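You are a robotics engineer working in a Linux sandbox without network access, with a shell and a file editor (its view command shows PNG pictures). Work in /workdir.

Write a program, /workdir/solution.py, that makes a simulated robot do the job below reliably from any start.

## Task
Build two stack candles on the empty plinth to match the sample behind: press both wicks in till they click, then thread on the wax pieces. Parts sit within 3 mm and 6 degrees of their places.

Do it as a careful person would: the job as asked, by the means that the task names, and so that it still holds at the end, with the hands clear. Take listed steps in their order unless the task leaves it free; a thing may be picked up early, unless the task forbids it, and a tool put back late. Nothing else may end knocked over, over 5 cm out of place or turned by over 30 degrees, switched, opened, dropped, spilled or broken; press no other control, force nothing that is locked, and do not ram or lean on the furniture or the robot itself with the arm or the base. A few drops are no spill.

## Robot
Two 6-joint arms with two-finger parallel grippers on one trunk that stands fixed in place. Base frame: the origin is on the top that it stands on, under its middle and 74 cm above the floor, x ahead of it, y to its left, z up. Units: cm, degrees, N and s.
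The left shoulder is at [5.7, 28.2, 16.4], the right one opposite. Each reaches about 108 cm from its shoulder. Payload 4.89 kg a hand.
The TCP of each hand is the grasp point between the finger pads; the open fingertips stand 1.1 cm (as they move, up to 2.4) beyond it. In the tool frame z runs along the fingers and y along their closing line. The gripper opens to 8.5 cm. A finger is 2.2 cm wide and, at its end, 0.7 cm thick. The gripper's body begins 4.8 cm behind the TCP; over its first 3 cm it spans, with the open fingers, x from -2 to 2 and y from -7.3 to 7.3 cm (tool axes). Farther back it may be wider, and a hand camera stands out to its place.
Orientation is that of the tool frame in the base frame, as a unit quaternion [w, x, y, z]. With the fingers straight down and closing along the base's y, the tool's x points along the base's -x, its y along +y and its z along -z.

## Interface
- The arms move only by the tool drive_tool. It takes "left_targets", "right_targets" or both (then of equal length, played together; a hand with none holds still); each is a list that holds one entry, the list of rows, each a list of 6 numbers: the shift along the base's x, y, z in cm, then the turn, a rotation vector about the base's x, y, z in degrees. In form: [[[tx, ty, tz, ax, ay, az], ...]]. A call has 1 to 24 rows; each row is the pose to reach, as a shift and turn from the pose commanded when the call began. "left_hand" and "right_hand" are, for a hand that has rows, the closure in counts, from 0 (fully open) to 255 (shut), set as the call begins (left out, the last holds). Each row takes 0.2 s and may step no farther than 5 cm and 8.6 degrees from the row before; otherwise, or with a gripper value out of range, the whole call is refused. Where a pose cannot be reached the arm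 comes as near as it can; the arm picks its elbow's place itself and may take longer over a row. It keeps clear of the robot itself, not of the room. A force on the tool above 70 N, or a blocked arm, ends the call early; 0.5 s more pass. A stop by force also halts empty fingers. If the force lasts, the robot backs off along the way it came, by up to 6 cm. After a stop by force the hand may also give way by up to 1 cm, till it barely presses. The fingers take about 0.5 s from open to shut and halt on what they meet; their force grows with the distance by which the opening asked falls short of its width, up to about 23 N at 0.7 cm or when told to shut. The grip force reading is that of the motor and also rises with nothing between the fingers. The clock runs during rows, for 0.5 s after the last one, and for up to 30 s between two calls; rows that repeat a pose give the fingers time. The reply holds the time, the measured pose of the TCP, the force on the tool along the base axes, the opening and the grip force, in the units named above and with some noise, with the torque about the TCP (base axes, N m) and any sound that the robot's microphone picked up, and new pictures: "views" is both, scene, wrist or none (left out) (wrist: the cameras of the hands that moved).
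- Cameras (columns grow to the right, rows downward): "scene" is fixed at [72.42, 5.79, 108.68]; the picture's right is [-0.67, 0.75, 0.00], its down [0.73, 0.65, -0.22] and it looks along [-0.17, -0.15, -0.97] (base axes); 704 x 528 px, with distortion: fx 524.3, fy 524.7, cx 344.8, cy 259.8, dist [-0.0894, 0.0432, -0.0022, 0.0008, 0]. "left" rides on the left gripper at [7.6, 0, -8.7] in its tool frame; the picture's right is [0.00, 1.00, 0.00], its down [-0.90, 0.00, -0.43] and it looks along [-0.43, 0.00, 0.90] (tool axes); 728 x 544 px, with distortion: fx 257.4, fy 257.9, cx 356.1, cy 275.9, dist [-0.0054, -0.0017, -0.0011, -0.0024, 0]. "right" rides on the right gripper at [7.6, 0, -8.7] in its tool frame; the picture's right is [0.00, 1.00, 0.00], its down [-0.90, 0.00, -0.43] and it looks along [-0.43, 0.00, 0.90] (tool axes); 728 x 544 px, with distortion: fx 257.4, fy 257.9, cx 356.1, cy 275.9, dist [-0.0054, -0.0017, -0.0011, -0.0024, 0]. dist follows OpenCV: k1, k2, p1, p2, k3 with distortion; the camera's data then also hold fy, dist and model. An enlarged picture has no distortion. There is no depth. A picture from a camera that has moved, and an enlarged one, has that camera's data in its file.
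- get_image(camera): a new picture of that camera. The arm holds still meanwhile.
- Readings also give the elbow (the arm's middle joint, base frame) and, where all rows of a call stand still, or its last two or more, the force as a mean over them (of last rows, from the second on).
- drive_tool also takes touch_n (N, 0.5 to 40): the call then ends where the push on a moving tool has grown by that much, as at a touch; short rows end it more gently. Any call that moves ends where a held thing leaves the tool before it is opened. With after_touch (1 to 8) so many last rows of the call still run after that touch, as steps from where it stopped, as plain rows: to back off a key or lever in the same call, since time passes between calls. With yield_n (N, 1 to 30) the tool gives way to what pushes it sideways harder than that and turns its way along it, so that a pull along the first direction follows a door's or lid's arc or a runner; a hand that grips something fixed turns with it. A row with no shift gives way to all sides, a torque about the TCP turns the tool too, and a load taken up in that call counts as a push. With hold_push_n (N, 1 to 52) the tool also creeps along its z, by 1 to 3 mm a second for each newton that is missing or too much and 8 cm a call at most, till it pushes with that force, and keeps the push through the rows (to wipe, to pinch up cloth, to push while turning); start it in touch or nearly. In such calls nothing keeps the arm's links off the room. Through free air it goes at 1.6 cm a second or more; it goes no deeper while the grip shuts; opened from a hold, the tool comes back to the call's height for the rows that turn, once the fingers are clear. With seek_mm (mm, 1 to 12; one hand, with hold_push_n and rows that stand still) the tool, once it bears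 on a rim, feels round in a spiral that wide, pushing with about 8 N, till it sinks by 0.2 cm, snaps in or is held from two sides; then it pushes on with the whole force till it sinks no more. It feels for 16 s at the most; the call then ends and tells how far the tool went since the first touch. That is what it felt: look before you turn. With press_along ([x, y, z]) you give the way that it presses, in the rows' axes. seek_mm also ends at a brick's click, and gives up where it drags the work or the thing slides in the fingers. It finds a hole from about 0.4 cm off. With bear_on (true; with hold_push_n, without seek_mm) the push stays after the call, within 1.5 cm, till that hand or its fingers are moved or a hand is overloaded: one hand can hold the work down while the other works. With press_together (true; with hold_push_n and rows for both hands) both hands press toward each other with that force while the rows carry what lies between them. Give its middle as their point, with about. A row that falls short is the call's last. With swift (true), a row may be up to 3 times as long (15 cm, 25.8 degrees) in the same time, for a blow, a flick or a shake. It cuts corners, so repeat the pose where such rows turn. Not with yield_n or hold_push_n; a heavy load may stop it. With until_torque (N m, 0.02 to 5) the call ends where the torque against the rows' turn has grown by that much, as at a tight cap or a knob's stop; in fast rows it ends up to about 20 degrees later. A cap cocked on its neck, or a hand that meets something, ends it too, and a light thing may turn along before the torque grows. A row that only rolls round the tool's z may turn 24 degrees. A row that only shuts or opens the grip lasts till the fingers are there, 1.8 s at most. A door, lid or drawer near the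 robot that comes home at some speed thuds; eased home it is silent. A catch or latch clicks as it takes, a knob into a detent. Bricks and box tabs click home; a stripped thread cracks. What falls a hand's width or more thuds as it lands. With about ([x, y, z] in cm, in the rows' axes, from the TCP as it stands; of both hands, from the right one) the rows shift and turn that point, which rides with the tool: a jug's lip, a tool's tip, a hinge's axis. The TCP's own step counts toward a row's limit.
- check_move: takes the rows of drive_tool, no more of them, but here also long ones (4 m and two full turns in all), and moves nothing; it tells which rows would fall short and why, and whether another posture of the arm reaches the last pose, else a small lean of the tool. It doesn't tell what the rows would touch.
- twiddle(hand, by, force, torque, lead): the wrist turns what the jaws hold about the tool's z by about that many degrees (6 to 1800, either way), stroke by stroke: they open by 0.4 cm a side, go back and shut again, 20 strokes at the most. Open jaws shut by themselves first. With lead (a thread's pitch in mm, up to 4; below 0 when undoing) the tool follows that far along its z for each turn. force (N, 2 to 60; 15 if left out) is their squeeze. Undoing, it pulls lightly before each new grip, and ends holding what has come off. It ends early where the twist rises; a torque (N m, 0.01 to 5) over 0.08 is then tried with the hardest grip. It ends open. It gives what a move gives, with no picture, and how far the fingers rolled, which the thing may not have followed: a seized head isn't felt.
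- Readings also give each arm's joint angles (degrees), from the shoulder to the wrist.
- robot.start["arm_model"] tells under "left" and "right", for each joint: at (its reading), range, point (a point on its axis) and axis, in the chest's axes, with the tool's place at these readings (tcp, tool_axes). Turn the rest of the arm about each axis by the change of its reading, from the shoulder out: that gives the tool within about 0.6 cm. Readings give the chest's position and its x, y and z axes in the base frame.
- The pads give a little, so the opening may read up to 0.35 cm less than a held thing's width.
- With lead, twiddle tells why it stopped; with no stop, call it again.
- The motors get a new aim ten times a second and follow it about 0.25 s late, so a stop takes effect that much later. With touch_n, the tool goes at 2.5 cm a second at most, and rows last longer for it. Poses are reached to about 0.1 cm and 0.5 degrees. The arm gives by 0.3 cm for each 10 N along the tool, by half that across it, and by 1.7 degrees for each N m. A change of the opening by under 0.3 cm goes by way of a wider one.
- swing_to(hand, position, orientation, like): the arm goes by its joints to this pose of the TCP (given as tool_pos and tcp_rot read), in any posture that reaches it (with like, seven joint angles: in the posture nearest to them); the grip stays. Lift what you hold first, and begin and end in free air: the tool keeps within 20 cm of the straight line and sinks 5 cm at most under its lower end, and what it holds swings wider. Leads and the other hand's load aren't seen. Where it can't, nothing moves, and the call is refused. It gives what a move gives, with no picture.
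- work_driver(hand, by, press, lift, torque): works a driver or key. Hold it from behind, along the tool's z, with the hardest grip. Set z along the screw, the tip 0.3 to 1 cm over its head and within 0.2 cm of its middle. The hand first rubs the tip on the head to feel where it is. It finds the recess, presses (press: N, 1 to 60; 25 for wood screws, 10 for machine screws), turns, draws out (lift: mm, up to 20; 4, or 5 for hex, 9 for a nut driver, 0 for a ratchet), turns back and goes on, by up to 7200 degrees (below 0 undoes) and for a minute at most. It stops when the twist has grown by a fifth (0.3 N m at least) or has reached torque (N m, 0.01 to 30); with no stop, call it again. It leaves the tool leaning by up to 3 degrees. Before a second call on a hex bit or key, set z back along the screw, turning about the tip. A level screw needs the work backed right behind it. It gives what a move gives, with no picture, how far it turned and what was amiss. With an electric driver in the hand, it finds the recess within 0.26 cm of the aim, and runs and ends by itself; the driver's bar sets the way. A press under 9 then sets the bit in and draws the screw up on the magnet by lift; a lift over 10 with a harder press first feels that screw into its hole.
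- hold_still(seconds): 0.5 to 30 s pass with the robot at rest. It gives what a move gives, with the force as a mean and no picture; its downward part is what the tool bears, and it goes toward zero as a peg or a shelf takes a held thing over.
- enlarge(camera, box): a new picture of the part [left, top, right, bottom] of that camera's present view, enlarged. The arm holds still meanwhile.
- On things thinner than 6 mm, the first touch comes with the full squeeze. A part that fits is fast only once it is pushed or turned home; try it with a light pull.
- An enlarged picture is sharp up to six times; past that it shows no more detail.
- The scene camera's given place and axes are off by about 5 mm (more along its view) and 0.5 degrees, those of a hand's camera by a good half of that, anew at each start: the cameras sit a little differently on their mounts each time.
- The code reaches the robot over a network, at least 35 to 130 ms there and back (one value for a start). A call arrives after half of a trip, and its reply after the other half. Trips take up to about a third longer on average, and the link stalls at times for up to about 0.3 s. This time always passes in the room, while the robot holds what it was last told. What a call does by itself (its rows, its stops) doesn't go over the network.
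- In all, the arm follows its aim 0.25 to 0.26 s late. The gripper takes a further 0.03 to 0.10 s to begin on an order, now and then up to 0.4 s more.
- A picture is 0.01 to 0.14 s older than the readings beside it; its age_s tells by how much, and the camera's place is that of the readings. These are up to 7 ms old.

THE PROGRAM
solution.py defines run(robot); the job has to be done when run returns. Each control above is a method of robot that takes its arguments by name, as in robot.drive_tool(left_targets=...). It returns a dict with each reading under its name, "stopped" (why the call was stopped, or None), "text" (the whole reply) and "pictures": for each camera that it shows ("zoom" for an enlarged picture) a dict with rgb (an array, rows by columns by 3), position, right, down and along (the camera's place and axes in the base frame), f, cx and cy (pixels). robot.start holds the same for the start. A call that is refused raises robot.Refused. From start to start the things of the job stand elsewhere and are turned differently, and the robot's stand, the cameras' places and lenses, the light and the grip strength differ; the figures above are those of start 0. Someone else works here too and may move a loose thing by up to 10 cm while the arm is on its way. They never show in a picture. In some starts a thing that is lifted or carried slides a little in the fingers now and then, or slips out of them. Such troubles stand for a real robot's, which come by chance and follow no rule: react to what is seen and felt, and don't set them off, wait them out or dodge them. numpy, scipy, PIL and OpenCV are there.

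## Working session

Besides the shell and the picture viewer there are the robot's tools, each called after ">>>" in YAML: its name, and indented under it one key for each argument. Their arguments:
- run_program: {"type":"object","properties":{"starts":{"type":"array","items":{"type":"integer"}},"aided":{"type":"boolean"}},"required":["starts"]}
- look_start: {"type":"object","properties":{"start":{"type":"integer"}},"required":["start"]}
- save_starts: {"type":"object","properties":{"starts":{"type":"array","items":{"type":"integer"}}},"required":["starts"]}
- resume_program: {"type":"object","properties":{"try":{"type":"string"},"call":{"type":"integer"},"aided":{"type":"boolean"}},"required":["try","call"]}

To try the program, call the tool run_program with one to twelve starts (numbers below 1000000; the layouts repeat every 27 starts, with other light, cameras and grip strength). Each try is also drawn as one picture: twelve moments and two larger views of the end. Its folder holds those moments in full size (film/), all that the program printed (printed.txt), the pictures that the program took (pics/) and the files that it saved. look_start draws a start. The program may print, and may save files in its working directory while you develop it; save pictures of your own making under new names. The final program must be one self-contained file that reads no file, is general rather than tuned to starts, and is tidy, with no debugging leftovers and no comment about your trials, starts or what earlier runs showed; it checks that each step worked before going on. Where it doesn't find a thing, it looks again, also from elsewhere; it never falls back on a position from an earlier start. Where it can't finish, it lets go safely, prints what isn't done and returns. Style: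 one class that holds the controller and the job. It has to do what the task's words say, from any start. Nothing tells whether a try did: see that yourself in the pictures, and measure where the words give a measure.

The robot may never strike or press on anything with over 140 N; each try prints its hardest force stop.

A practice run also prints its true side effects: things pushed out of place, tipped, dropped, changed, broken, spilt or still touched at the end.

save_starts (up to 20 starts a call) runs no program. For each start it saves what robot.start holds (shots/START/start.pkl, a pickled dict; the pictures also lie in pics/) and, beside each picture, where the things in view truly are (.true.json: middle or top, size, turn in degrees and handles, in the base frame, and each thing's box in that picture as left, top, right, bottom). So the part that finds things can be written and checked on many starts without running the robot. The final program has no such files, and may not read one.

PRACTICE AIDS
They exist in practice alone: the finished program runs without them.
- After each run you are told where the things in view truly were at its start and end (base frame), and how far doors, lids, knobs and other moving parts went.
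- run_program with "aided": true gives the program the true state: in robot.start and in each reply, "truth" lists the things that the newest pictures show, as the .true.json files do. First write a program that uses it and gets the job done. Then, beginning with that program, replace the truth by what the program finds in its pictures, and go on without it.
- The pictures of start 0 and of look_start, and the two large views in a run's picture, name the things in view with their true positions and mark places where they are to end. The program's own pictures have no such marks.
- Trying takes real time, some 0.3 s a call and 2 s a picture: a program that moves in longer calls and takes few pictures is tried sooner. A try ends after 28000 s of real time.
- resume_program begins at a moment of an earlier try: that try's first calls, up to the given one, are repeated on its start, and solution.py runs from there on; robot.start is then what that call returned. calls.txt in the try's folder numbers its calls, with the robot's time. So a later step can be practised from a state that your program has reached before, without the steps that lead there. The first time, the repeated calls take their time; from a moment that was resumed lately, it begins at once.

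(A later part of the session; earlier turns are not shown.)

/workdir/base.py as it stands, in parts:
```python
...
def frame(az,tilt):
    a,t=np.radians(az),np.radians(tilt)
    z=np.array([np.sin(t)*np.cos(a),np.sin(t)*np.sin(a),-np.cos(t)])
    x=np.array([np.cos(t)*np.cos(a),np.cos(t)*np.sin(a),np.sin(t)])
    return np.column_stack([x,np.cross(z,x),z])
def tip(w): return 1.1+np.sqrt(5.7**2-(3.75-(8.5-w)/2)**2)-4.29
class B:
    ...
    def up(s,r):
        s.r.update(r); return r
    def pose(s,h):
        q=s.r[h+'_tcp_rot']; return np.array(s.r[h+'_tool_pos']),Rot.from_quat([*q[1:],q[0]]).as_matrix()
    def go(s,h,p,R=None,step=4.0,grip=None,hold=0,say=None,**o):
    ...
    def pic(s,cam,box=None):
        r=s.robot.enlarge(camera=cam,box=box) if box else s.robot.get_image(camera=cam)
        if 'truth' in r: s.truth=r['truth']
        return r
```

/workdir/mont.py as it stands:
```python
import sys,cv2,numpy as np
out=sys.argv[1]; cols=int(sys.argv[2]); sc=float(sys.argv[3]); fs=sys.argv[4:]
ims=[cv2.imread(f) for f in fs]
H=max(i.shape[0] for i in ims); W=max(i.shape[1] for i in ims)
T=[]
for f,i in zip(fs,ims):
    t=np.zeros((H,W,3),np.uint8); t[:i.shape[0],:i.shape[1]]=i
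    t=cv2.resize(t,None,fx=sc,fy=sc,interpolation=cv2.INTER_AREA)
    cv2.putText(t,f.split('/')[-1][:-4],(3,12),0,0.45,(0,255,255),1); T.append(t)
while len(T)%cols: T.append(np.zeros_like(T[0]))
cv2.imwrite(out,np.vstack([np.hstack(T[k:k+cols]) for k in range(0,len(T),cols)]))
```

```bash
cd /workdir; cat runs/006_start0/printed.txt | cut -c1-330 | head -30
```

```text
shut t 6.8 pos [ 36.82 -29.93   3.2 ] err [ 0.02 -0.   -0.04] rot [-0.3 -0.1 -0. ] F [0.6, 0.5, -0.4] [-0.01, -0.07, 0.02] w 3.76 23.1 None []
near t 11.4 pos [ 33.17 -10.8    5.92] err [ 0.05 -0.14 -0.02] rot [-0.2  0.1 -0.1] F [0.3, 0.6, -1.5] [0.0, -0.02, 0.0] w 3.76 22.6 None []
near t 12.2 pos [ 33.19 -10.67   5.91] err [ 0.07 -0.01 -0.03] rot [-0.2  0.1  0.1] F [0.0, -0.1, -0.8] [0.02, 0.01, -0.02] w 3.76 22.2 None []
press t 14.3 pos [ 33.11 -10.66   4.97] err [-0.01  0.    1.03] rot [ 0.2 -0.5  0.1] F [0.3, -1.5, 0.4] [0.0, 0.01, 0.0] w 3.76 23.0 stopped in row 8 (right hand): the force on the tool changed by as much as was asked; the commanded pose now lies on the row's line, as far along as the tool got ["stopped in row 8 (right hand): th
press t 15.5 pos [ 33.15 -10.63   4.97] err [0.04 0.03 0.3 ] rot [-0.2  0.3 -0.2] F [0.2, -5.6, 7.6] [-0.1, 0.12, 0.04] w 3.76 23.0 None []
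unload t 16.7 pos [ 33.13 -10.54   5.07] err [-0.02  0.09 -0.2 ] rot [-0.1  0.1 -0.2] F [-0.8, -1.8, 0.4] [-0.04, 0.01, -0.01] w 3.76 23.1 None []
pull t 17.9 pos [ 33.11 -10.54   5.23] err [-0.02  0.   -0.04] rot [ 0.4 -0.3  0.2] F [0.3, -0.1, -1.7] [-0.02, -0.03, 0.03] w 3.76 22.5 None []
open t 18.7 pos [ 33.11 -10.54   5.22] err [ 0.    0.   -0.01] rot [ 0.   0.2 -0.3] F [-0.1, 0.4, -0.5] [0.01, 0.0, 0.01] w 6.12 0.0 None []
up t 20.5 pos [ 32.72 -10.81  27.19] err [-0.08 -0.05 -0.01] rot [ 0.2 -0.2  0.1] F [-0.7, 0.3, 0.5] [0.01, -0.03, 0.01] w 7.5 0.1 None []
at t 25.1 pos [ 54.84 -10.35   2.65] err [-0.06 -0.05 -0.01] rot [ 0.1  0.1 -0. ] F [0.2, -1.2, 0.5] [-0.01, 0.02, 0.04] w 5.59 0.0 None []
shut t 26.4 pos [ 54.91 -10.29   2.68] err [0.01 0.01 0.02] rot [ 0.1 -0.1 -0.2] F [-0.8, 0.1, 0.2] [-0.01, 0.0, -0.04] w 3.77 23.0 None []
lift t 28.2 pos [ 54.92 -10.34  23.59] err [ 0.02 -0.04  0.23] rot [-0.1 -0.1 -0.2] F [1.3, -0.3, -0.4] [0.01, -0.01, 0.02] w 3.77 22.7 None []
over t 30.9 pos [ 33.18 -10.79  22.34] err [-0.01 -0.03 -0.02] rot [ 0.1 -0.1 -0.2] F [0.3, -0.4, -0.1] [0.0, 0.01, -0.01] w 3.77 22.8 None []
z19.0 t 31.9 pos [ 33.29 -10.68  21.38] err [0.1  0.08 0.02] rot [ 0.2 -0.1 -0.2] F [0.0, -0.2, -0.2] [0.0, -0.01, -0.04] w 3.77 22.9 None []
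z18.0 t 33.1 pos [ 33.18 -10.77  20.34] err [-0.01 -0.01 -0.02] rot [0.1 0.1 0.2] F [0.9, -0.9, 0.1] [-0.03, -0.02, 0.01] w 3.77 22.6 None []
z15.0 t 34.9 pos [ 33.16 -10.79  17.34] err [-0.03 -0.03 -0.02] rot [ 0.2 -0.  -0.2] F [0.1, -0.1, -0.1] [-0.02, 0.0, 0.0] w 3.77 22.6 None []
z4.4 t 39.9 pos [ 33.18 -10.72   6.73] err [-0.01  0.04 -0.03] rot [-0.2  0.1  0.1] F [-1.0, 0.1, 0.1] [-0.02, 0.0, -0.02] w 3.77 22.9 None []
z2.7 t 41.4 pos [ 33.12 -10.8    5.57] err [-0.07 -0.04  0.51] rot [-0.2  0.1  0.1] F [0.0, -0.4, 0.4] [0.01, 0.0, 0.02] w 3.77 22.6 stopped in row 4 (right hand): the force on the tool changed by as much as was asked; the commanded pose now lies on the row's line, as far along as the tool got ["stopped in row 4 (right hand): th
open t 42.7 pos [ 33.12 -10.8    5.56] err [ 0.    0.   -0.01] rot [-0.2  0.1  0.1] F [-0.5, -0.2, -0.2] [-0.02, 0.0, -0.01] w 5.68 0.1 None []
at t 48.7 pos [ 45.94 -18.64   2.72] err [-0.02 -0.04  0.09] rot [ 0.3 -0.3 -0.1] F [-0.3, -0.9, -0.1] [-0.04, -0.01, 0.01] w 6.1 0.0 None []
shut t 50.1 pos [ 45.97 -18.61   2.71] err [ 0.01 -0.01  0.08] rot [-0.2  0.1 -0.2] F [0.0, 0.7, 4.5] [0.05, 0.03, -0.03] w 4.09 22.6 None []
lift t 51.9 pos [ 45.88 -18.66  23.29] err [-0.08 -0.06 -0.04] rot [ 0.  -0.2  0.4] F [-0.6, -0.4, 0.2] [-0.03, -0.01, -0.02] w 4.09 22.6 None []
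over t 54.2 pos [ 33.09 -10.51  22.39] err [ 0.14 -0.05  0.06] rot [-0.  -0.1 -0.1] F [0.5, 0.1, -0.1] [-0.01, -0.01, 0.0] w 4.09 22.9 None []
z19.0 t 55.4 pos [ 33.03 -10.52  21.28] err [ 0.08 -0.06 -0.05] rot [ 0.1  0.1 -0.2] F [-0.5, -0.1, -0.7] [0.02, -0.03, 0.0] w 4.09 22.9 None []
z18.0 t 56.3 pos [ 32.9  -10.44  20.31] err [-0.05  0.02 -0.02] rot [0.  0.1 0. ] F [-0.2, 0.1, 0.0] [0.01, -0.01, -0.01] w 4.09 22.9 None []
z15.0 t 58.1 pos [ 32.97 -10.42  17.27] err [ 0.02  0.04 -0.06] rot [0.  0.1 0. ] F [0.4, -0.6, -0.4] [0.01, -0.01, 0.02] w 4.09 23.0 None []
z7.2 t 61.9 pos [ 32.98 -10.51   9.59] err [ 0.03 -0.05  0.06] rot [0.  0.1 0. ] F [-0.8, -0.5, -0.5] [-0.02, -0.02, -0.01] w 4.09 23.0 None []
z5.5 t 63.5 pos [ 32.9  -10.52   8.39] err [-0.05 -0.06  0.56] rot [0.  0.1 0. ] F [-0.1, -1.1, -0.1] [-0.01, 0.03, 0.06] w 4.05 22.0 stopped in row 4 (right hand): the force on the tool changed by as much as was asked; the commanded pose now lies on the row's line, as far along as the tool got ['heard: snap', "stopped in row 4 
open t 64.9 pos [ 32.98 -10.46   8.4 ] err [0.08 0.06 0.01] rot [0.  0.1 0. ] F [0.2, -0.2, 0.0] [0.03, -0.02, 0.02] w 6.03 0.0 None []
at t 71.3 pos [ 55.47 -19.52   2.55] err [ 0.   -0.02  0.  ] rot [0.  0.3 0. ] F [-0.8, -0.5, 0.5] [-0.02, -0.04, 0.0] w 6.85 0.0 None []
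```

```bash
cd /workdir; grep -n -o "^[a-z0-9.]* t [0-9.]*\|heard: [a-z, ]*" runs/006_start0/printed.txt | grep -B1 heard; grep "^press" runs/006_start0/printed.txt | cut -c300-; cd runs/006_start0/pics; ls *.png | tr '\n' ' '; python3 /workdir/mont.py /workdir/pics/a.png 3 0.8 *_zoom.png
```

```text
28:z5.5 t 63.5
28:heard: snap
--
34:z19.0 t 78.3
34:heard: pop
opped in row 8 (right hand): the force on the tool changed by as much as was asked; the commanded pose now lies on the row's line, as far along as the tool got"]

000_left.png 000_right.png 000_scene.png 025_zoom.png 035_zoom.png 037_right.png 044_zoom.png 054_zoom.png 056_right.png 064_zoom.png 074_zoom.png 076_right.png 
```

View /workdir/pics/a.png

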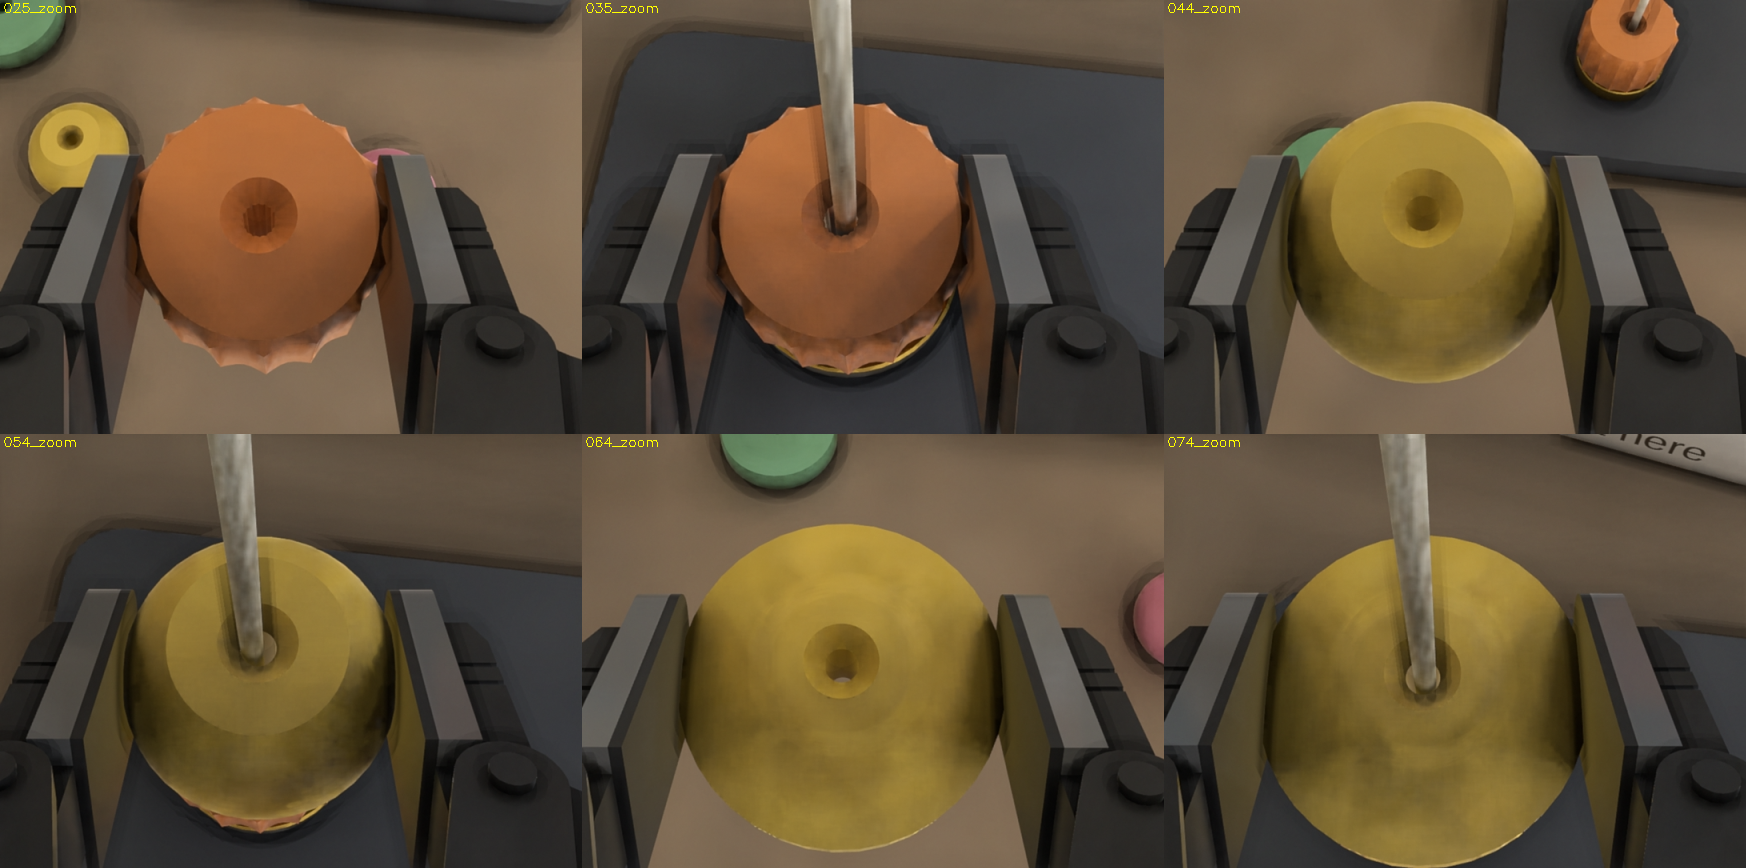

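```bash
cd /workdir; sed -i "s/r\['stopped'\],\[l for l in r\['text'\].split('\\\\n') if not l.startswith(('left_','right_','chest','time','left joints','right joints'))\])/(r['stopped'] or '')[:16],[l for l in r['text'].split('\\\\n') if not l.startswith(('left_','right_','chest','time','left joints','right joints','stopped'))],r.get(h+'_mean force') or '')/" base.py; grep -n "if say" base.py | cut -c200-
cat base.py - > solution.py <<'E'
def run(robot):
    b=B(robot); T=robot.start['truth']
    g=lambda n:[t for t in T if t['name']==n]
    pl=g('candle plinth')[0]; ax=np.array([np.cos(np.radians(pl['yaw'])),np.sin(np.radians(pl['yaw'])),0])
    S=np.array(pl['centre'])-5*ax; S[2]=0
    h='right'; Z=np.array([0,0,1.])
    def tcp(c,w,low,R): return np.array([c[0],c[1],low])-R@np.array([-1.1,0,tip(w)])
    W=np.array([36.1,-29.1,0])
    R=frame(130,50)
    b.go(h,tcp(W,3.8,25,R),R,grip=6.0)
    b.go(h,tcp(W,3.8,3,R),R)
    b.go(h,tcp(W,3.8,0.9,R),R,step=1.5)
    b.go(h,tcp(W,3.8,0.9,R),R,grip=0,hold=3,say='shut')
    b.go(h,tcp(W,3.8,12,R),R)
    R=frame(180,50)
    b.go(h,tcp(S,3.8,12,R),R)
    S1=S+[-0.03,0.0,0]
    b.go(h,tcp(S1,3.8,3.6,R),R)
    b.go(h,tcp(S1,3.8,3.1,R),R,say='near')
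    for z in np.arange(2.9,1.85,-0.1):
        r=b.go(h,tcp(S1,3.8,z,R),R,say='z%.1f'%z,hold=4)
        if r[h+'_ft_force'][2]>20: break
    for z in np.arange(2.1,3,0.15):
        r=b.go(h,tcp(S1,3.8,z,R),R,say='pull z%.1f'%z,hold=4,views='wrist' if z>2.9 else 'none')
        if r[h+'_ft_force'][2]<-12: break
    r=b.go(h,tcp(S1,3.8,1.6,R),R,say='press',step=0.2,touch_n=15)
    p,_=b.pose(h)
    b.go(h,p,R,grip=6,say='open')
    b.go(h,tcp(S,5.2,25,R),R,say='up',grip=7.5)
    top=2.9
    for n,w,H,az,off in [('green wax disc',5.2,1.6,170,[0,0,0]),('pink wax ball',4.0,3.4,180,[0,0,0]),('yellow wax spindle',4.8,2.4,180,[0,0,0]),('orange wax drum',3.6,2.8,180,[0,0,0]),('green wax cone',4.2,2.8,180,[0,0,0]),('cream wax dome',3.0,2.0,180,[0,0,0])]:
        D=np.array(g(n)[0]['centre']); R=frame(az,50)
        b.go(h,tcp(D,w,25,R),R,grip=w+2)
        b.go(h,tcp(D,w,3,R),R)
        b.go(h,tcp(D,w,0.3,R),R,step=1.5)
        b.go(h,tcp(D,w,0.3,R),R,grip=0,hold=3,say=n)
        b.go(h,tcp(D,w,21,R),R,say='lift')
        b.pic('right',[270,250,450,385])
        R=frame(180,50); S1=S+off
        b.go(h,tcp(S1,w,21,R),R)
        b.go(h,tcp(S1,w,20,R),R)
        for z in [18.5,top+1.0,top-0.4]:
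            r=b.go(h,tcp(S1,w,z,R),R,say='z%.1f'%z,step=0.5,touch_n=8)
            if r['stopped']: break
        p,_=b.pose(h)
        b.go(h,p+0.5*Z,R,say='pull',hold=3)
        b.go(h,p,R,say='back')
        b.go(h,p,R,grip=w+2,hold=2,say='open')
        b.go(h,tcp(S,w,25,R),R,views='wrist')
        top+=H
E
```

```text
h'],r[h+'_finger_force'],(r['stopped'] or '')[:16],[l for l in r['text'].split('\n') if not l.startswith(('left_','right_','chest','time','left joints','right joints','stopped'))],r.get(h+'_mean force') or '')
```

>>> run_program:
  starts: [0]
  aided: true

```text
start 0: the program ran to its end; ended at 180 s after 119 calls; force stops 0; side effects: none; picture: runs/007_start0/film.png
truly, at the start (base frame, cm): candle plinth middle [32.5, -5.8, 1.0], turned 83.0 degrees; green wax disc middle [37.6, -23.0, 0.8], turned -1.0 degrees; pink wax ball middle [47.0, -5.6, 1.7], turned -9.0 degrees; yellow wax spindle middle [54.5, -19.5, 1.2], turned 60.0 degrees; purple wax drum middle [28.1, -43.8, 1.4], turned -6.0 degrees; orange wax cone middle [51.1, 19.4, 1.4], turned 15.0 degrees; cream wax dome middle [63.4, -19.3, 1.0], turned 113.0 degrees; orange wax drum middle [53.8, -10.3, 1.4], turned -155.0 degrees; pink wax spindle middle [49.3, -44.4, 1.2], turned -61.0 degrees; blue wax disc middle [45.9, 32.5, 0.8], turned -121.0 degrees; green wax cone middle [60.2, -35.5, 1.4], turned -108.0 degrees; yellow wax ball middle [44.9, -18.6, 1.7], turned -138.0 degrees; purple wax dome middle [32.4, 19.6, 1.0], turned 118.0 degrees; brass footed wick middle [36.1, -29.1, 9.1], turned 89.0 degrees; brass footed wick middle [23.8, 10.9, 9.1], turned 50.0 degrees
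truly, at the end (base frame, cm): candle plinth middle [32.4, -5.8, 1.0], turned 83.0 degrees; green wax disc middle [31.8, -10.8, 3.8], turned 8.0 degrees; pink wax ball middle [31.9, -10.7, 6.3], turned -7.0 degrees; yellow wax spindle middle [31.9, -10.8, 9.2], turned 62.0 degrees; purple wax drum middle [28.1, -43.8, 1.4], turned -6.0 degrees; orange wax cone middle [51.1, 19.4, 1.4], turned 15.0 degrees; cream wax dome middle [31.9, -10.8, 14.2], turned 108.0 degrees; orange wax drum middle [47.5, -4.8, 1.8], turned -60.0 degrees; pink wax spindle middle [49.3, -44.4, 1.2], turned -61.0 degrees; blue wax disc middle [45.9, 32.5, 0.8], turned -121.0 degrees; green wax cone middle [31.9, -10.8, 11.8], turned -108.0 degrees; yellow wax ball middle [44.9, -18.6, 1.7], turned -138.0 degrees; purple wax dome middle [32.4, 19.6, 1.0], turned 118.0 degrees; brass footed wick middle [31.8, -10.8, 10.4], turned 141.0 degrees; brass footed wick middle [23.8, 10.9, 9.1], turned 50.0 degrees; finished sample middle [14.7, -8.3, 12.2], turned 72.0 degrees
 0.01 -0.01] rot [-0.3 -0.3  0.1] F [0.9, 0.9, 0.0] [-0.02, 0.04, 0.04] w 5.67 0.1  [] [-0.7, -0.05, -0.13]
green wax cone t 145.1 pos [ 61.26 -35.51   2.66] err [ 0.02 -0.01  0.05] rot [ 0.   0.1 -0.3] F [-0.5, 0.3, 0.0] [-0.02, -0.02, -0.02] w 4.2 22.9  [] [0.1, -0.11, -0.28]
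lift t 146.9 pos [ 61.21 -35.51  23.21] err [-0.03 -0.01 -0.1 ] rot [ 0.   0.1 -0.3] F [-1.1, 0.3, -0.1] [0.02, 0.0, -0.02] w 4.2 23.5  [] 
z18.5 t 151.6 pos [ 32.92 -10.83  20.84] err [-0.01 -0.07  0.03] rot [ 0.1  0.1 -0.2] F [-0.7, 0.4, -0.5] [0.0, 0.01, -0.02] w 4.2 22.9  [] 
z14.1 t 154.0 pos [ 32.93 -10.72  16.4 ] err [-0.    0.04 -0.01] rot [ 0.1 -0.1 -0.2] F [1.2, 0.9, 0.1] [0.04, -0.01, 0.03] w 4.2 23.0  [] 
z12.7 t 155.2 pos [ 32.95 -10.74  14.97] err [ 0.02  0.02 -0.04] rot [ 0.1  0.1 -0.2] F [-0.2, -0.8, -0.5] [-0.03, 0.01, -0.03] w 4.2 23.0  [] 
pull t 156.6 pos [ 32.92 -10.73  15.5 ] err [-0.03  0.01  0.03] rot [-0.4 -0.5  0.3] F [-0.4, -0.6, 0.3] [0.0, -0.02, -0.04] w 4.2 22.7  [] [0.07, 0.1, -0.18]
back t 157.4 pos [ 32.92 -10.72  14.92] err [-0.03  0.02 -0.05] rot [ 0.4  0.3 -0.2] F [0.4, 0.3, 0.4] [0.03, 0.01, 0.03] w 4.2 22.9  [] 
open t 158.6 pos [ 32.99 -10.8   15.  ] err [ 0.04 -0.06  0.03] rot [-0.2 -0.3  0.4] F [0.1, -0.6, 0.5] [-0.01, 0.01, -0.03] w 6.28 0.0  [] [0.34, -0.2, -0.23]
cream wax dome t 166.7 pos [ 64.51 -19.28   2.74] err [-0.04  0.02  0.04] rot [ 0.   0.2 -0.3] F [-1.1, -0.3, 0.3] [0.0, -0.01, -0.01] w 3.11 22.8  [] [0.02, -0.04, 0.03]
lift t 168.5 pos [ 64.62 -19.25  23.52] err [0.07 0.05 0.12] rot [-0.4 -0.1  0.3] F [-0.4, 0.4, -0.1] [-0.03, -0.01, 0.01] w 3.11 22.7  [] 
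z18.5 t 173.0 pos [ 33.06 -10.77  20.95] err [ 0.02 -0.01  0.05] rot [-0.2 -0.2 -0.1] F [-0.3, 0.5, -0.8] [0.01, 0.01, 0.01] w 3.11 23.1  [] 
z16.9 t 174.4 pos [ 33.01 -10.81  19.26] err [-0.03 -0.05 -0.04] rot [ 0.1  0.2 -0. ] F [0.0, -0.2, -0.7] [-0.01, -0.04, 0.02] w 3.11 22.5  [] 
z15.5 t 175.6 pos [ 33.12 -10.75  17.93] err [0.08 0.01 0.03] rot [ 0.1  0.2 -0. ] F [-0.7, -0.5, 0.6] [0.0, 0.02, 0.01] w 3.11 23.1  [] 
pull t 176.9 pos [ 33.06 -10.68  18.47] err [-0.06  0.07  0.04] rot [-0.2 -0.2 -0.1] F [1.4, -0.1, -0.4] [-0.01, -0.02, -0.02] w 3.11 22.5  [] [0.04, -0.2, -0.16]
back t 177.7 pos [ 33.19 -10.84  17.88] err [ 0.07 -0.09 -0.05] rot [-0.2 -0.1 -0.2] F [-0.4, -0.8, -0.1] [-0.02, 0.01, 0.02] w 3.11 22.7  [] 
open t 178.9 pos [ 33.11 -10.74  17.9 ] err [-0.01  0.01 -0.03] rot [0.1 0.2 0.5] F [0.4, 0.1, -0.3] [0.01, -0.02, -0.01] w 4.96 0.1  [] [-0.15, 0.09, -0.02]
```

```bash
cd /workdir; cat runs/007_start0/printed.txt | sed 's/ rot \[[^]]*\]//; s/pos \[[^]]* \([0-9.]*\) *\]/z \1/' | cut -c1-200 | head -58
```

```text
shut t 6.8 z 3.25 err [ 0.07 -0.02  0.01] F [-0.9, -0.6, 0.2] [-0.02, 0.02, 0.01] w 3.77 22.5  [] [0.16, -0.66, 0.46]
near t 12.3 z 5.38 err [ 0.08  0.05 -0.06] F [-0.8, -0.3, -0.5] [-0.02, 0.05, -0.01] w 3.77 23.6  [] 
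z2.9 t 13.8 z 5.27 err [ 0.01 -0.01  0.03] F [0.2, 0.2, -1.1] [-0.03, 0.01, -0.02] w 3.77 22.7  [] [0.08, 0.2, -0.92]
z2.8 t 15.4 z 5.13 err [-0.07  0.05 -0.01] F [-0.4, 0.0, -0.9] [-0.01, -0.01, -0.03] w 3.77 23.0  [] [-0.18, -0.23, -0.92]
z2.7 t 17.1 z 5.07 err [ 0.04 -0.01  0.03] F [-0.3, -0.4, -1.2] [0.0, -0.04, -0.02] w 3.77 22.5  [] [-0.17, 0.26, -0.94]
z2.6 t 18.6 z 4.96 err [0.09 0.03 0.02] F [1.8, 1.0, -0.6] [0.06, -0.03, 0.01] w 3.77 22.8  [] [1.19, 0.65, 0.5]
z2.5 t 20.2 z 4.87 err [0.04 0.   0.03] F [2.8, -0.4, -0.1] [-0.03, -0.08, -0.02] w 3.77 22.7  [] [2.72, -0.32, 0.04]
z2.4 t 21.8 z 4.77 err [0.06 0.02 0.03] F [4.0, -1.0, 0.9] [-0.05, -0.13, -0.01] w 3.77 22.7  [] [4.15, -0.23, 0.36]
z2.3 t 23.4 z 4.65 err [0.05 0.01 0.01] F [4.8, 1.7, 0.9] [0.05, -0.13, 0.01] w 3.77 23.5  [] [4.8, 1.42, 0.68]
z2.2 t 25.0 z 4.57 err [0.02 0.03 0.03] F [5.6, 0.6, 1.2] [0.01, -0.11, -0.01] w 3.77 22.2  [] [5.07, 1.22, 1.17]
z2.1 t 26.6 z 4.45 err [0.01 0.01 0.01] F [5.0, 1.0, 2.1] [-0.09, -0.07, -0.06] w 3.77 22.8  ['heard: snap'] [5.25, 1.42, 1.88]
z2.0 t 28.2 z 4.45 err [-0.01  0.    0.11] F [5.0, 1.7, 6.2] [-0.12, -0.01, -0.05] w 3.77 23.0  [] [4.55, 1.76, 6.07]
z1.9 t 29.8 z 4.44 err [-0.01 -0.01  0.2 ] F [2.8, 1.4, 12.9] [-0.13, 0.08, -0.04] w 3.79 22.6  [] [3.34, 1.0, 12.97]
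pull z2.1 t 31.4 z 4.43 err [-0.01  0.   -0.01] F [3.3, 0.8, 14.0] [-0.07, 0.07, -0.04] w 3.79 23.2  [] [3.08, 1.26, 13.52]
pull z2.2 t 33.0 z 4.44 err [-0.01  0.   -0.15] F [3.7, 1.3, 9.5] [-0.01, 0.08, -0.06] w 3.79 22.8  [] [3.72, 1.61, 10.02]
pull z2.4 t 34.6 z 4.44 err [-0.15 -0.01 -0.3 ] F [1.0, -0.8, -5.0] [-0.01, -0.07, -0.04] w 3.75 23.0  [] [2.04, -0.68, -4.35]
pull z2.5 t 36.1 z  err [-0.09  0.01  0.01] F [-2.3, 0.6, -0.1] [0.0, 0.09, -0.01] w 3.75 22.8  ['heard: pop'] [-2.4, 0.35, -0.34]
pull z2.7 t 37.7 z 5.11 err [ 0.03 -0.02  0.07] F [-0.6, -0.2, -1.2] [0.0, -0.01, -0.01] w 3.75 22.5  [] [-0.5, 0.25, -1.0]
pull z2.8 t 39.3 z 5.13 err [ 0.02 -0.02 -0.06] F [-0.1, -0.5, -0.5] [0.01, 0.02, -0.01] w 3.75 23.1  [] [0.11, -0.03, -1.06]
press t 41.4 z 4.41 err [-0.06 -0.02  0.47] F [0.1, -0.3, 1.0] [-0.04, 0.02, -0.02] w 3.75 23.2 stopped in row 6 ['heard: snap'] 
open t 42.1 z 4.41 err [0. 0. 0.] F [0.8, -0.4, -0.4] [-0.01, 0.02, -0.01] w 6.01 0.0  [] 
up t 43.9 z 27.18 err [-0.03 -0.1  -0.02] F [0.4, -0.1, -1.0] [-0.01, -0.02, -0.01] w 7.49 0.1  [] 
green wax disc t 49.7 z 2.52 err [ 0.03 -0.03  0.02] F [-0.4, -0.3, 0.0] [-0.04, 0.02, 0.01] w 5.4 22.8  [] [0.19, 0.0, 0.53]
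lift t 51.7 z 23.14 err [-0.08  0.06 -0.06] F [0.0, 0.4, 0.6] [0.0, 0.04, -0.02] w 5.4 22.6  [] 
z18.5 t 55.3 z 20.66 err [ 0.06 -0.12 -0.04] F [-0.2, -0.2, -0.5] [-0.01, 0.03, 0.04] w 5.4 23.2  ['heard: pop'] 
z3.9 t 62.5 z 6.13 err [-0.03 -0.02  0.03] F [0.1, 0.2, -0.1] [-0.01, -0.01, 0.0] w 5.4 23.1  [] 
z2.5 t 63.8 z 5.41 err [-0.05 -0.01  0.71] F [-0.4, 0.2, 0.8] [-0.01, 0.03, -0.01] w 5.35 22.7 stopped in row 3 ['heard: snap'] 
pull t 65.2 z 5.92 err [ 0.07 -0.04  0.01] F [0.3, -0.1, -1.1] [-0.01, -0.03, 0.01] w 5.35 23.0  [] [-0.1, 0.09, -0.33]
back t 66.0 z 5.39 err [-0.01  0.01 -0.02] F [-0.3, -0.3, 0.2] [0.04, 0.02, 0.01] w 5.35 22.8  [] 
open t 67.2 z  err [-0.01  0.01 -0.01] F [0.6, -0.1, 0.1] [-0.03, -0.02, 0.02] w 7.27 0.1  [] [0.1, -0.04, 0.23]
pink wax ball t 74.8 z 2.62 err [ 0.01  0.02 -0.01] F [0.1, 0.0, -0.1] [0.0, 0.0, 0.01] w 4.03 23.3  [] [0.27, -0.01, 0.38]
lift t 76.5 z 23.35 err [-0.   -0.01  0.02] F [-0.7, 0.6, -0.5] [0.04, 0.04, -0.01] w 4.03 22.9  [] 
z18.5 t 80.5 z 20.76 err [-0.04  0.03 -0.07] F [1.1, -0.2, -0.5] [0.0, -0.01, -0.04] w 4.03 22.6  ['heard: pop'] 
z5.5 t 87.1 z 7.86 err [ 0.01 -0.03  0.03] F [-0.7, 0.0, -0.5] [0.02, 0.01, 0.01] w 4.03 22.9  [] 
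z4.1 t 88.4 z 7.09 err [-0.    0.02  0.66] F [-1.0, 0.7, 1.5] [-0.02, 0.06, 0.03] w 4.03 22.8 stopped in row 3 [] 
pull t 89.8 z 7.59 err [0.04 0.01 0.  ] F [0.2, -1.0, 0.1] [0.03, 0.02, 0.0] w 4.03 22.6  [] [-0.17, -0.26, -0.29]
back t 90.5 z  err [-0.01  0.    0.01] F [-0.5, -0.8, 0.1] [0.0, -0.02, -0.02] w 4.03 22.9  ['heard: snap'] 
open t 91.7 z  err [-0.01  0.    0.01] F [0.1, 0.6, 0.5] [-0.03, 0.03, -0.02] w 6.03 0.1  [] [0.31, -0.16, -0.31]
yellow wax spindle t 99.7 z 2.53 err [ 0.   -0.03 -0.02] F [-0.7, 0.2, 0.1] [-0.02, -0.04, -0.01] w 4.97 23.4  [] [-0.09, -0.24, -0.12]
lift t 101.5 z 23.46 err [0.04 0.05 0.21] F [0.9, 0.1, -0.6] [-0.01, -0.03, -0.01] w 4.97 23.1  [] 
z18.5 t 106.0 z  err [-0.04  0.   -0.05] F [-0.2, 0.3, 0.3] [-0.01, -0.05, -0.02] w 4.97 22.2  [] 
z8.9 t 110.7 z 11.13 err [-0.03  0.   -0.02] F [-0.8, -0.2, -1.0] [-0.01, -0.01, -0.01] w 4.97 23.0  [] 
z7.5 t 111.9 z 10.38 err [-0.09  0.    0.63] F [0.4, 0.2, -1.0] [-0.01, -0.03, 0.03] w 4.97 22.8 stopped in row 3 ['heard: pop'] 
pull t 113.3 z 10.89 err [ 0.03 -0.03  0.01] F [0.0, 0.4, -0.3] [0.01, 0.02, 0.01] w 4.97 22.7  [] [0.3, 0.07, -0.24]
back t 114.1 z 10.43 err [-0.03  0.04  0.05] F [-0.1, -0.2, 0.3] [-0.02, -0.04, -0.05] w 4.97 22.8  [] 
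open t 115.3 z 10.31 err [ 0.02 -0.05 -0.07] F [0.3, -0.5, -0.3] [0.01, -0.01, 0.0] w 6.82 0.1  [] [0.03, 0.06, 0.05]
orange wax drum t 123.6 z 2.68 err [-0.02  0.06  0.02] F [-0.1, -0.5, 0.3] [-0.01, -0.03, 0.01] w 3.76 22.8  [] [-0.07, -0.05, -0.06]
lift t 125.9 z 23.27 err [-0.06  0.04 -0.09] F [1.0, -0.3, 0.0] [0.02, -0.03, 0.01] w 3.61 23.0  [] 
z18.5 t 129.8 z 20.82 err [ 0.07  0.04 -0.04] F [0.0, 0.0, -1.0] [0.05, -0.01, 0.0] w 3.61 23.2  [] 
z11.3 t 133.2 z 15.12 err [-0.1  -0.05  1.46] F [0.2, -0.1, 0.8] [-0.01, 0.01, 0.0] w 3.61 22.5 stopped in row 1 [] 
pull t 134.5 z 15.67 err [0.02 0.   0.05] F [0.2, -0.1, 0.2] [-0.02, 0.01, -0.04] w 3.61 22.5  [] [0.2, 0.28, -0.07]
back t 135.3 z  err [ 0.03  0.01 -0.02] F [0.1, 1.0, -0.2] [0.0, 0.0, 0.02] w 3.61 22.6  [] 
open t 136.7 z 15.11 err [ 0.03  0.01 -0.01] F [0.9, 0.9, 0.0] [-0.02, 0.04, 0.04] w 5.67 0.1  [] [-0.7, -0.05, -0.13]
green wax cone t 145.1 z 2.66 err [ 0.02 -0.01  0.05] F [-0.5, 0.3, 0.0] [-0.02, -0.02, -0.02] w 4.2 22.9  [] [0.1, -0.11, -0.28]
lift t 146.9 z 23.21 err [-0.03 -0.01 -0.1 ] F [-1.1, 0.3, -0.1] [0.02, 0.0, -0.02] w 4.2 23.5  [] 
z18.5 t 151.6 z 20.84 err [-0.01 -0.07  0.03] F [-0.7, 0.4, -0.5] [0.0, 0.01, -0.02] w 4.2 22.9  [] 
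z14.1 t 154.0 z  err [-0.    0.04 -0.01] F [1.2, 0.9, 0.1] [0.04, -0.01, 0.03] w 4.2 23.0  [] 
z12.7 t 155.2 z 14.97 err [ 0.02  0.02 -0.04] F [-0.2, -0.8, -0.5] [-0.03, 0.01, -0.03] w 4.2 23.0  [] 
```

```bash
cd /workdir/runs/007_start0/pics; ls *.png | tr '\n' ' '; python3 /workdir/mont.py /workdir/pics/a.png 4 0.66 $(ls *_zoom.png *_right.png | sort | tail -12)
```

```text
000_left.png 000_right.png 000_scene.png 042_zoom.png 055_right.png 062_zoom.png 075_right.png 082_zoom.png 093_right.png 101_zoom.png 110_right.png 117_zoom.png 128_right.png 135_zoom.png 145_right.png 
```

View /workdir/pics/a.png

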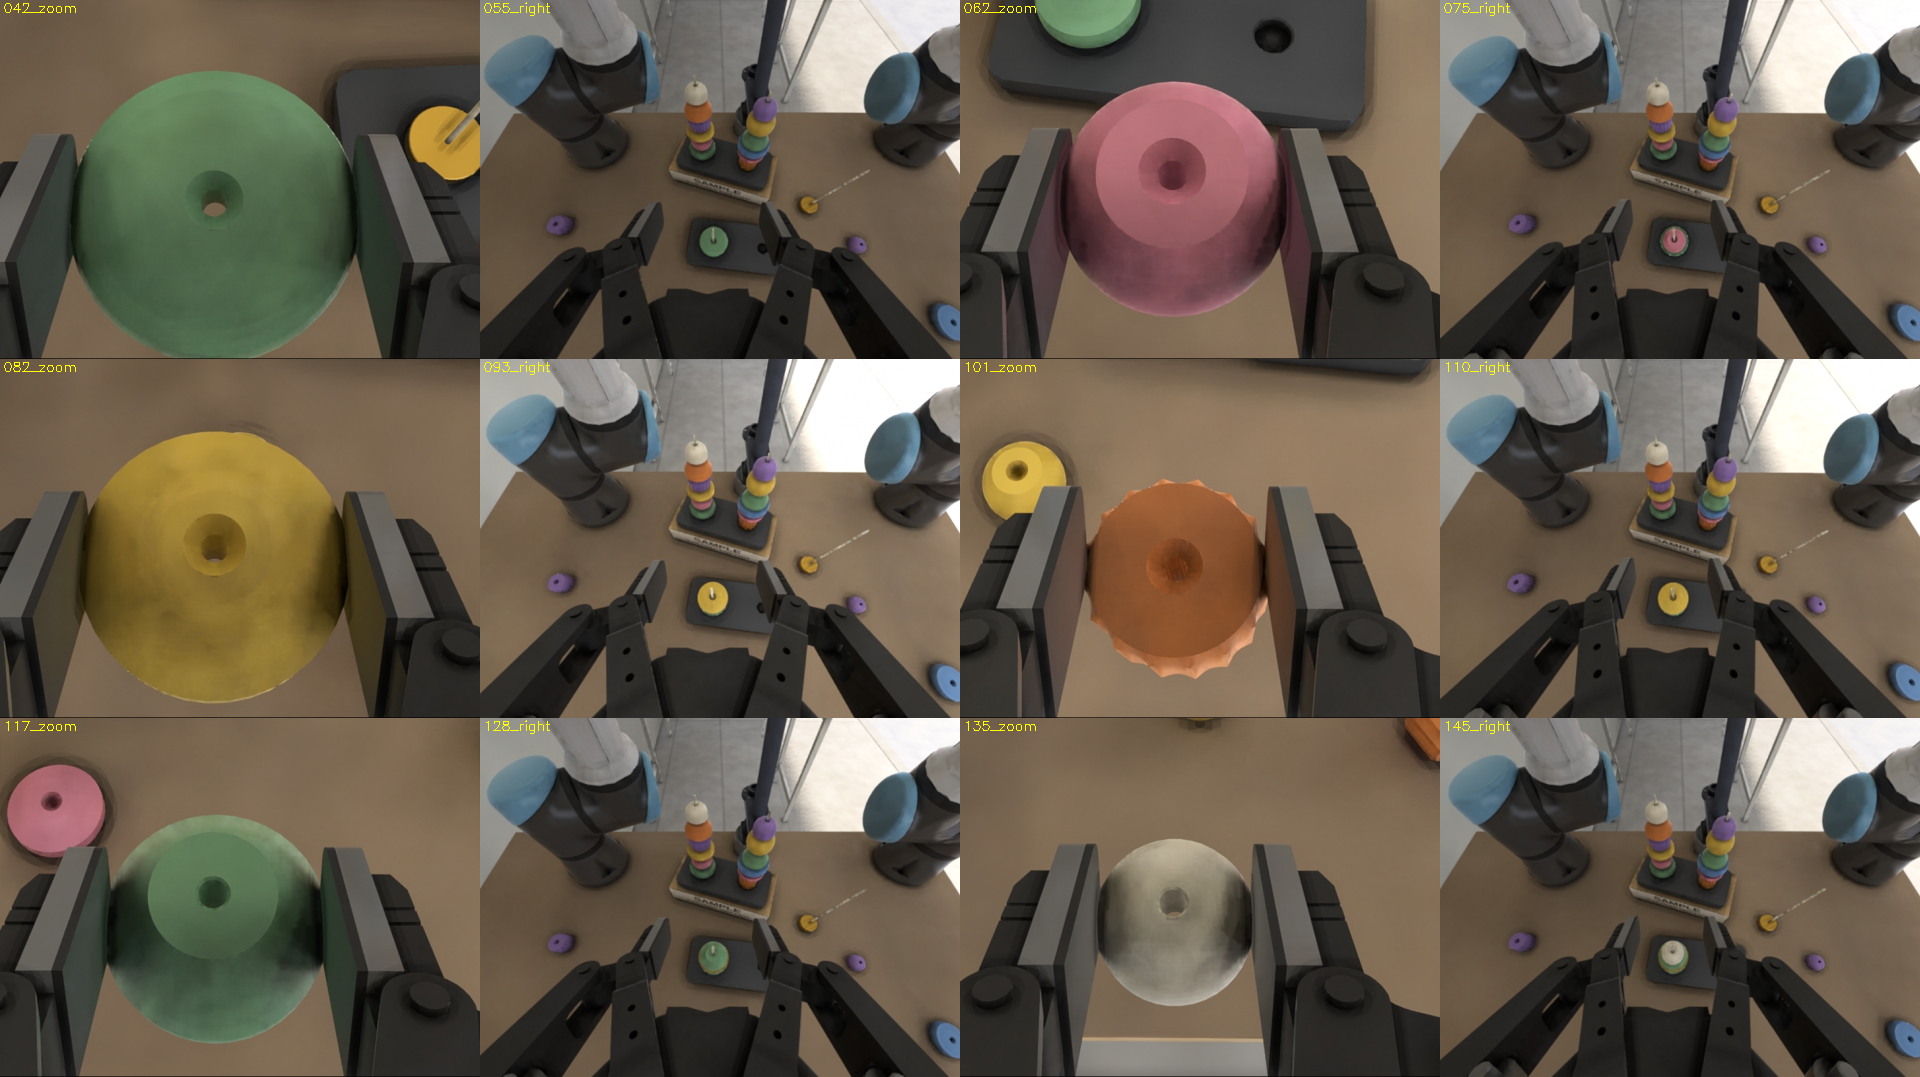

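```bash
cd /workdir
cat base.py - > solution.py <<'E'
def run(robot):
    b=B(robot); T=robot.start['truth']
    g=lambda n:[t for t in T if t['name']==n]
    pl=g('candle plinth')[0]; ax=np.array([np.cos(np.radians(pl['yaw'])),np.sin(np.radians(pl['yaw'])),0])
    S=np.array(pl['centre'])-5*ax; S[2]=0
    h='right'; Z=np.array([0,0,1.])
    def tcp(c,w,low,R): return np.array([c[0],c[1],low])-R@np.array([-1.1,0,tip(w)])
    R=frame(180,50)
    b.go(h,tcp([45,-10],5,30,R),R)
    def raw(rows,tag,**o):
        r=b.up(robot.drive_tool(right_targets=[[list(map(float,x))+[0,0,0] for x in rows]],**o))
        p,R1=b.pose(h); print(tag,r['time'],p,np.round(Rot.from_matrix(R1@R.T).as_rotvec(degrees=True),1))
    for k in range(3): raw([[0,0,0]],'zero')
    for k in range(5): raw([[0.02,0,0]],'x+.02')
    for k in range(5): raw([[0,0.05,0]],'y+.05')
    for k in range(6): raw([[0,0,-1]],'z-1')
    for k in range(6): raw([[0,0,1]],'z+1')
    for k in range(6): raw([[0,0,-0.5],[0,0,-1]],'z-1 touch',touch_n=8)
    for k in range(4): raw([[0,0,1]]*6,'z+1 hold')
    for k in range(2):
        r=b.up(robot.hold_still(seconds=1)); print('still',b.pose(h)[0])
    W=np.array([36.1,-29.1,0])
    R=frame(130,50)
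    b.go(h,tcp(W,3.8,25,R),R,grip=6.0)
    b.go(h,tcp(W,3.8,3,R),R)
    b.go(h,tcp(W,3.8,0.9,R),R,step=1.5)
    b.go(h,tcp(W,3.8,0.9,R),R,grip=0,hold=3,say='shut')
    b.go(h,tcp(W,3.8,12,R),R)
    R=frame(180,50)
    b.go(h,tcp(S,3.8,12,R),R)
    S1=S+[0.03,0.0,0]
    b.go(h,tcp(S1,3.8,3.6,R),R)
    b.go(h,tcp(S1,3.8,3.1,R),R,say='near')
    r=b.go(h,tcp(S1,3.8,1.6,R),R,say='press',step=0.2,touch_n=12)
    p,_=b.pose(h)
    b.go(h,p,R,grip=6,say='open')
    b.go(h,tcp(S,5.2,25,R),R,say='up',grip=7.5)
    D=np.array(g('green wax disc')[0]['centre']); R=frame(170,50); w=5.2
    b.go(h,tcp(D,w,25,R),R,grip=w+2)
    b.go(h,tcp(D,w,3,R),R)
    b.go(h,tcp(D,w,0.3,R),R,step=1.5)
    b.go(h,tcp(D,w,0.3,R),R,grip=0,hold=3,say='disc')
    b.go(h,tcp(D,w,23,R),R,say='lift')
    R=frame(180,50)
    b.go(h,tcp(S+[4,0,0],w,23,R),R)
    b.go(h,tcp(S+[4,0,0],w,18,R),R,say='beside')
    b.pic('right',[290,220,412,311])
    b.go(h,tcp(S+[4,0,0],w,21,R),R)
    b.go(h,tcp(S,w,21,R),R)
    b.go(h,tcp(S,w,20,R),R,say='over')
    b.pic('right',[290,260,412,351])
    for z in (19.4,19.0,18.6,18.2,17.6):
        b.go(h,tcp(S,w,z,R),R,say='z%.1f'%z,hold=3)
        b.pic('right',[290,260,412,351])
E
```

```text
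(no output)
```

>>> run_program:
  starts: [0]
  aided: true

```text
start 0: the program ran to its end; ended at 75 s after 71 calls; force stops 0; side effects: stack wick is still touched; picture: runs/008_start0/film.png
truly, at the start (base frame, cm): candle plinth middle [32.5, -5.8, 1.0], turned 83.0 degrees; green wax disc middle [37.6, -23.0, 0.8], turned -1.0 degrees; pink wax ball middle [47.0, -5.6, 1.7], turned -9.0 degrees; yellow wax spindle middle [54.5, -19.5, 1.2], turned 60.0 degrees; purple wax drum middle [28.1, -43.8, 1.4], turned -6.0 degrees; orange wax cone middle [51.1, 19.4, 1.4], turned 15.0 degrees; cream wax dome middle [63.4, -19.3, 1.0], turned 113.0 degrees; orange wax drum middle [53.8, -10.3, 1.4], turned -155.0 degrees; pink wax spindle middle [49.3, -44.4, 1.2], turned -61.0 degrees; blue wax disc middle [45.9, 32.5, 0.8], turned -121.0 degrees; green wax cone middle [60.2, -35.5, 1.4], turned -108.0 degrees; yellow wax ball middle [44.9, -18.6, 1.7], turned -138.0 degrees; purple wax dome middle [32.4, 19.6, 1.0], turned 118.0 degrees; brass footed wick middle [36.1, -29.1, 9.1], turned 89.0 degrees; brass footed wick middle [23.8, 10.9, 9.1], turned 50.0 degrees
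truly, at the end (base frame, cm): candle plinth middle [32.7, -5.8, 1.5], turned 83.0 degrees; green wax disc middle [31.2, -22.3, 0.8], turned -2.0 degrees; pink wax ball middle [47.0, -5.6, 1.7], turned -9.0 degrees; yellow wax spindle middle [54.5, -19.5, 1.2], turned 60.0 degrees; purple wax drum middle [28.1, -43.8, 1.4], turned -6.0 degrees; orange wax cone middle [51.1, 19.4, 1.4], turned 15.0 degrees; cream wax dome middle [63.4, -19.3, 1.0], turned 113.0 degrees; orange wax drum middle [53.8, -10.3, 1.4], turned -155.0 degrees; pink wax spindle middle [49.3, -44.4, 1.2], turned -61.0 degrees; blue wax disc middle [45.9, 32.5, 0.8], turned -121.0 degrees; green wax cone middle [60.2, -35.5, 1.4], turned -108.0 degrees; purple wax dome middle [32.4, 19.6, 1.0], turned 118.0 degrees; brass footed wick middle [33.3, -10.9, 10.7], turned 143.0 degrees; brass footed wick middle [23.8, 10.9, 9.1], turned 50.0 degrees; finished sample middle [14.7, -8.3, 12.2], turned 72.0 degrees
] [ 0.2 -0.1 -0.1]
z-1 touch 27.0 [46.04 -9.78 27.16] [ 0.2  0.1 -0.1]
z-1 touch 28.0 [46.05 -9.78 26.27] [ 0.2 -0.1 -0.1]
z+1 hold 29.8 [46.05 -9.8  27.23] [ 0.2 -0.1 -0.1]
z+1 hold 31.6 [46.05 -9.79 28.2 ] [ 0.2 -0.1 -0.1]
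z+1 hold 33.4 [46.04 -9.79 29.23] [ 0.2 -0.1 -0.1]
z+1 hold 35.2 [46.07 -9.8  30.25] [ 0.2 -0.1 -0.1]
still [46.07 -9.8  30.25]
still [46.07 -9.8  30.25]
shut t 44.9 pos [ 36.77 -29.99   3.24] err [-0.03 -0.06 -0.  ] rot [0.1 0.2 0. ] F [-0.7, 0.2, -0.4] [0.04, 0.03, -0.01] w 3.82 22.9  [] [-0.04, -0.06, 0.52]
near t 50.4 pos [ 32.91 -10.79   5.32] err [-0.09 -0.03 -0.12] rot [-0.1 -0.2  0. ] F [0.7, 0.0, -0.6] [-0.03, 0.03, -0.03] w 3.74 22.1  [] 
press t 52.5 pos [ 33.1  -10.76   4.51] err [0.1  0.   0.57] rot [-0.1  0.2 -0.2] F [2.4, 2.2, 0.1] [-0.03, 0.01, -0.03] w 3.74 22.3 stopped in row 7 ['heard: snap'] 
open t 53.8 pos [ 33.03 -10.81   4.47] err [-0.07 -0.05 -0.04] rot [-0.2  0.1  0.4] F [-0.5, -0.2, -0.6] [0.0, -0.01, -0.01] w 6.06 0.0  [] 
up t 55.6 pos [ 32.79 -10.78  27.27] err [-0.01 -0.02  0.07] rot [ 0.4 -0.2 -0.3] F [-0.1, -0.3, -0.3] [-0.03, 0.01, 0.02] w 7.48 0.0  [] 
disc t 61.2 pos [ 38.5  -23.24   2.54] err [ 0.01 -0.08  0.04] rot [-0.1 -0.   0. ] F [0.2, 0.2, -0.3] [-0.02, -0.01, -0.03] w 0.0 18.5  [] [0.05, 0.01, 0.14]
lift t 63.0 pos [ 38.52 -23.17  25.21] err [ 0.03 -0.01  0.01] rot [-0.2 -0.4 -0.1] F [0.1, 0.2, 0.4] [-0.02, -0.02, -0.02] w 0.0 18.0  [] 
beside t 65.5 pos [ 36.94 -10.88  20.28] err [ 0.14 -0.12  0.08] rot [ 0.1  0.1 -0.3] F [0.4, -0.1, -0.1] [-0.02, 0.03, 0.01] w 0.0 18.5  [] 
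over t 67.9 pos [ 32.9  -10.67  22.18] err [ 0.1   0.09 -0.02] rot [ 0.2 -0.1 -0.1] F [0.1, 1.6, 0.4] [0.01, 0.0, 0.01] w 0.0 18.4  [] 
z19.4 t 69.4 pos [ 32.82 -10.89  21.68] err [ 0.02 -0.13  0.08] rot [-0.2  0.2 -0.1] F [-0.2, -1.0, -0.2] [-0.01, -0.01, 0.0] w 0.0 19.1  [] [-0.19, -0.13, 0.02]
z19.0 t 70.9 pos [ 32.72 -10.72  21.35] err [-0.08  0.04  0.15] rot [0.1 0.1 0.5] F [-4.3, -1.3, 5.6] [-0.02, 0.13, 0.01] w 0.0 13.3  [] [-3.17, -0.8, 6.22]
z18.6 t 72.4 pos [ 32.81 -10.7   20.99] err [0.01 0.06 0.19] rot [-0.   0.2 -0.1] F [-4.0, -0.7, 13.5] [0.0, 0.07, 0.02] w 0.0 13.6  [] [-4.16, 0.3, 15.03]
z18.2 t 73.9 pos [ 32.82 -10.78  20.21] err [ 0.02 -0.02 -0.19] rot [ 0.  -0.6 -0.3] F [-2.6, -1.0, 7.5] [-0.01, -0.04, 0.01] w 0.0 18.5  [] [-2.54, -0.21, 8.45]
z17.6 t 75.3 pos [ 32.78 -10.77  19.72] err [-0.02 -0.01 -0.08] rot [ 0.   0.1 -0.3] F [-2.0, -0.3, 7.0] [0.01, -0.12, -0.04] w 0.0 18.6  [] [-1.96, -0.3, 6.23]
```

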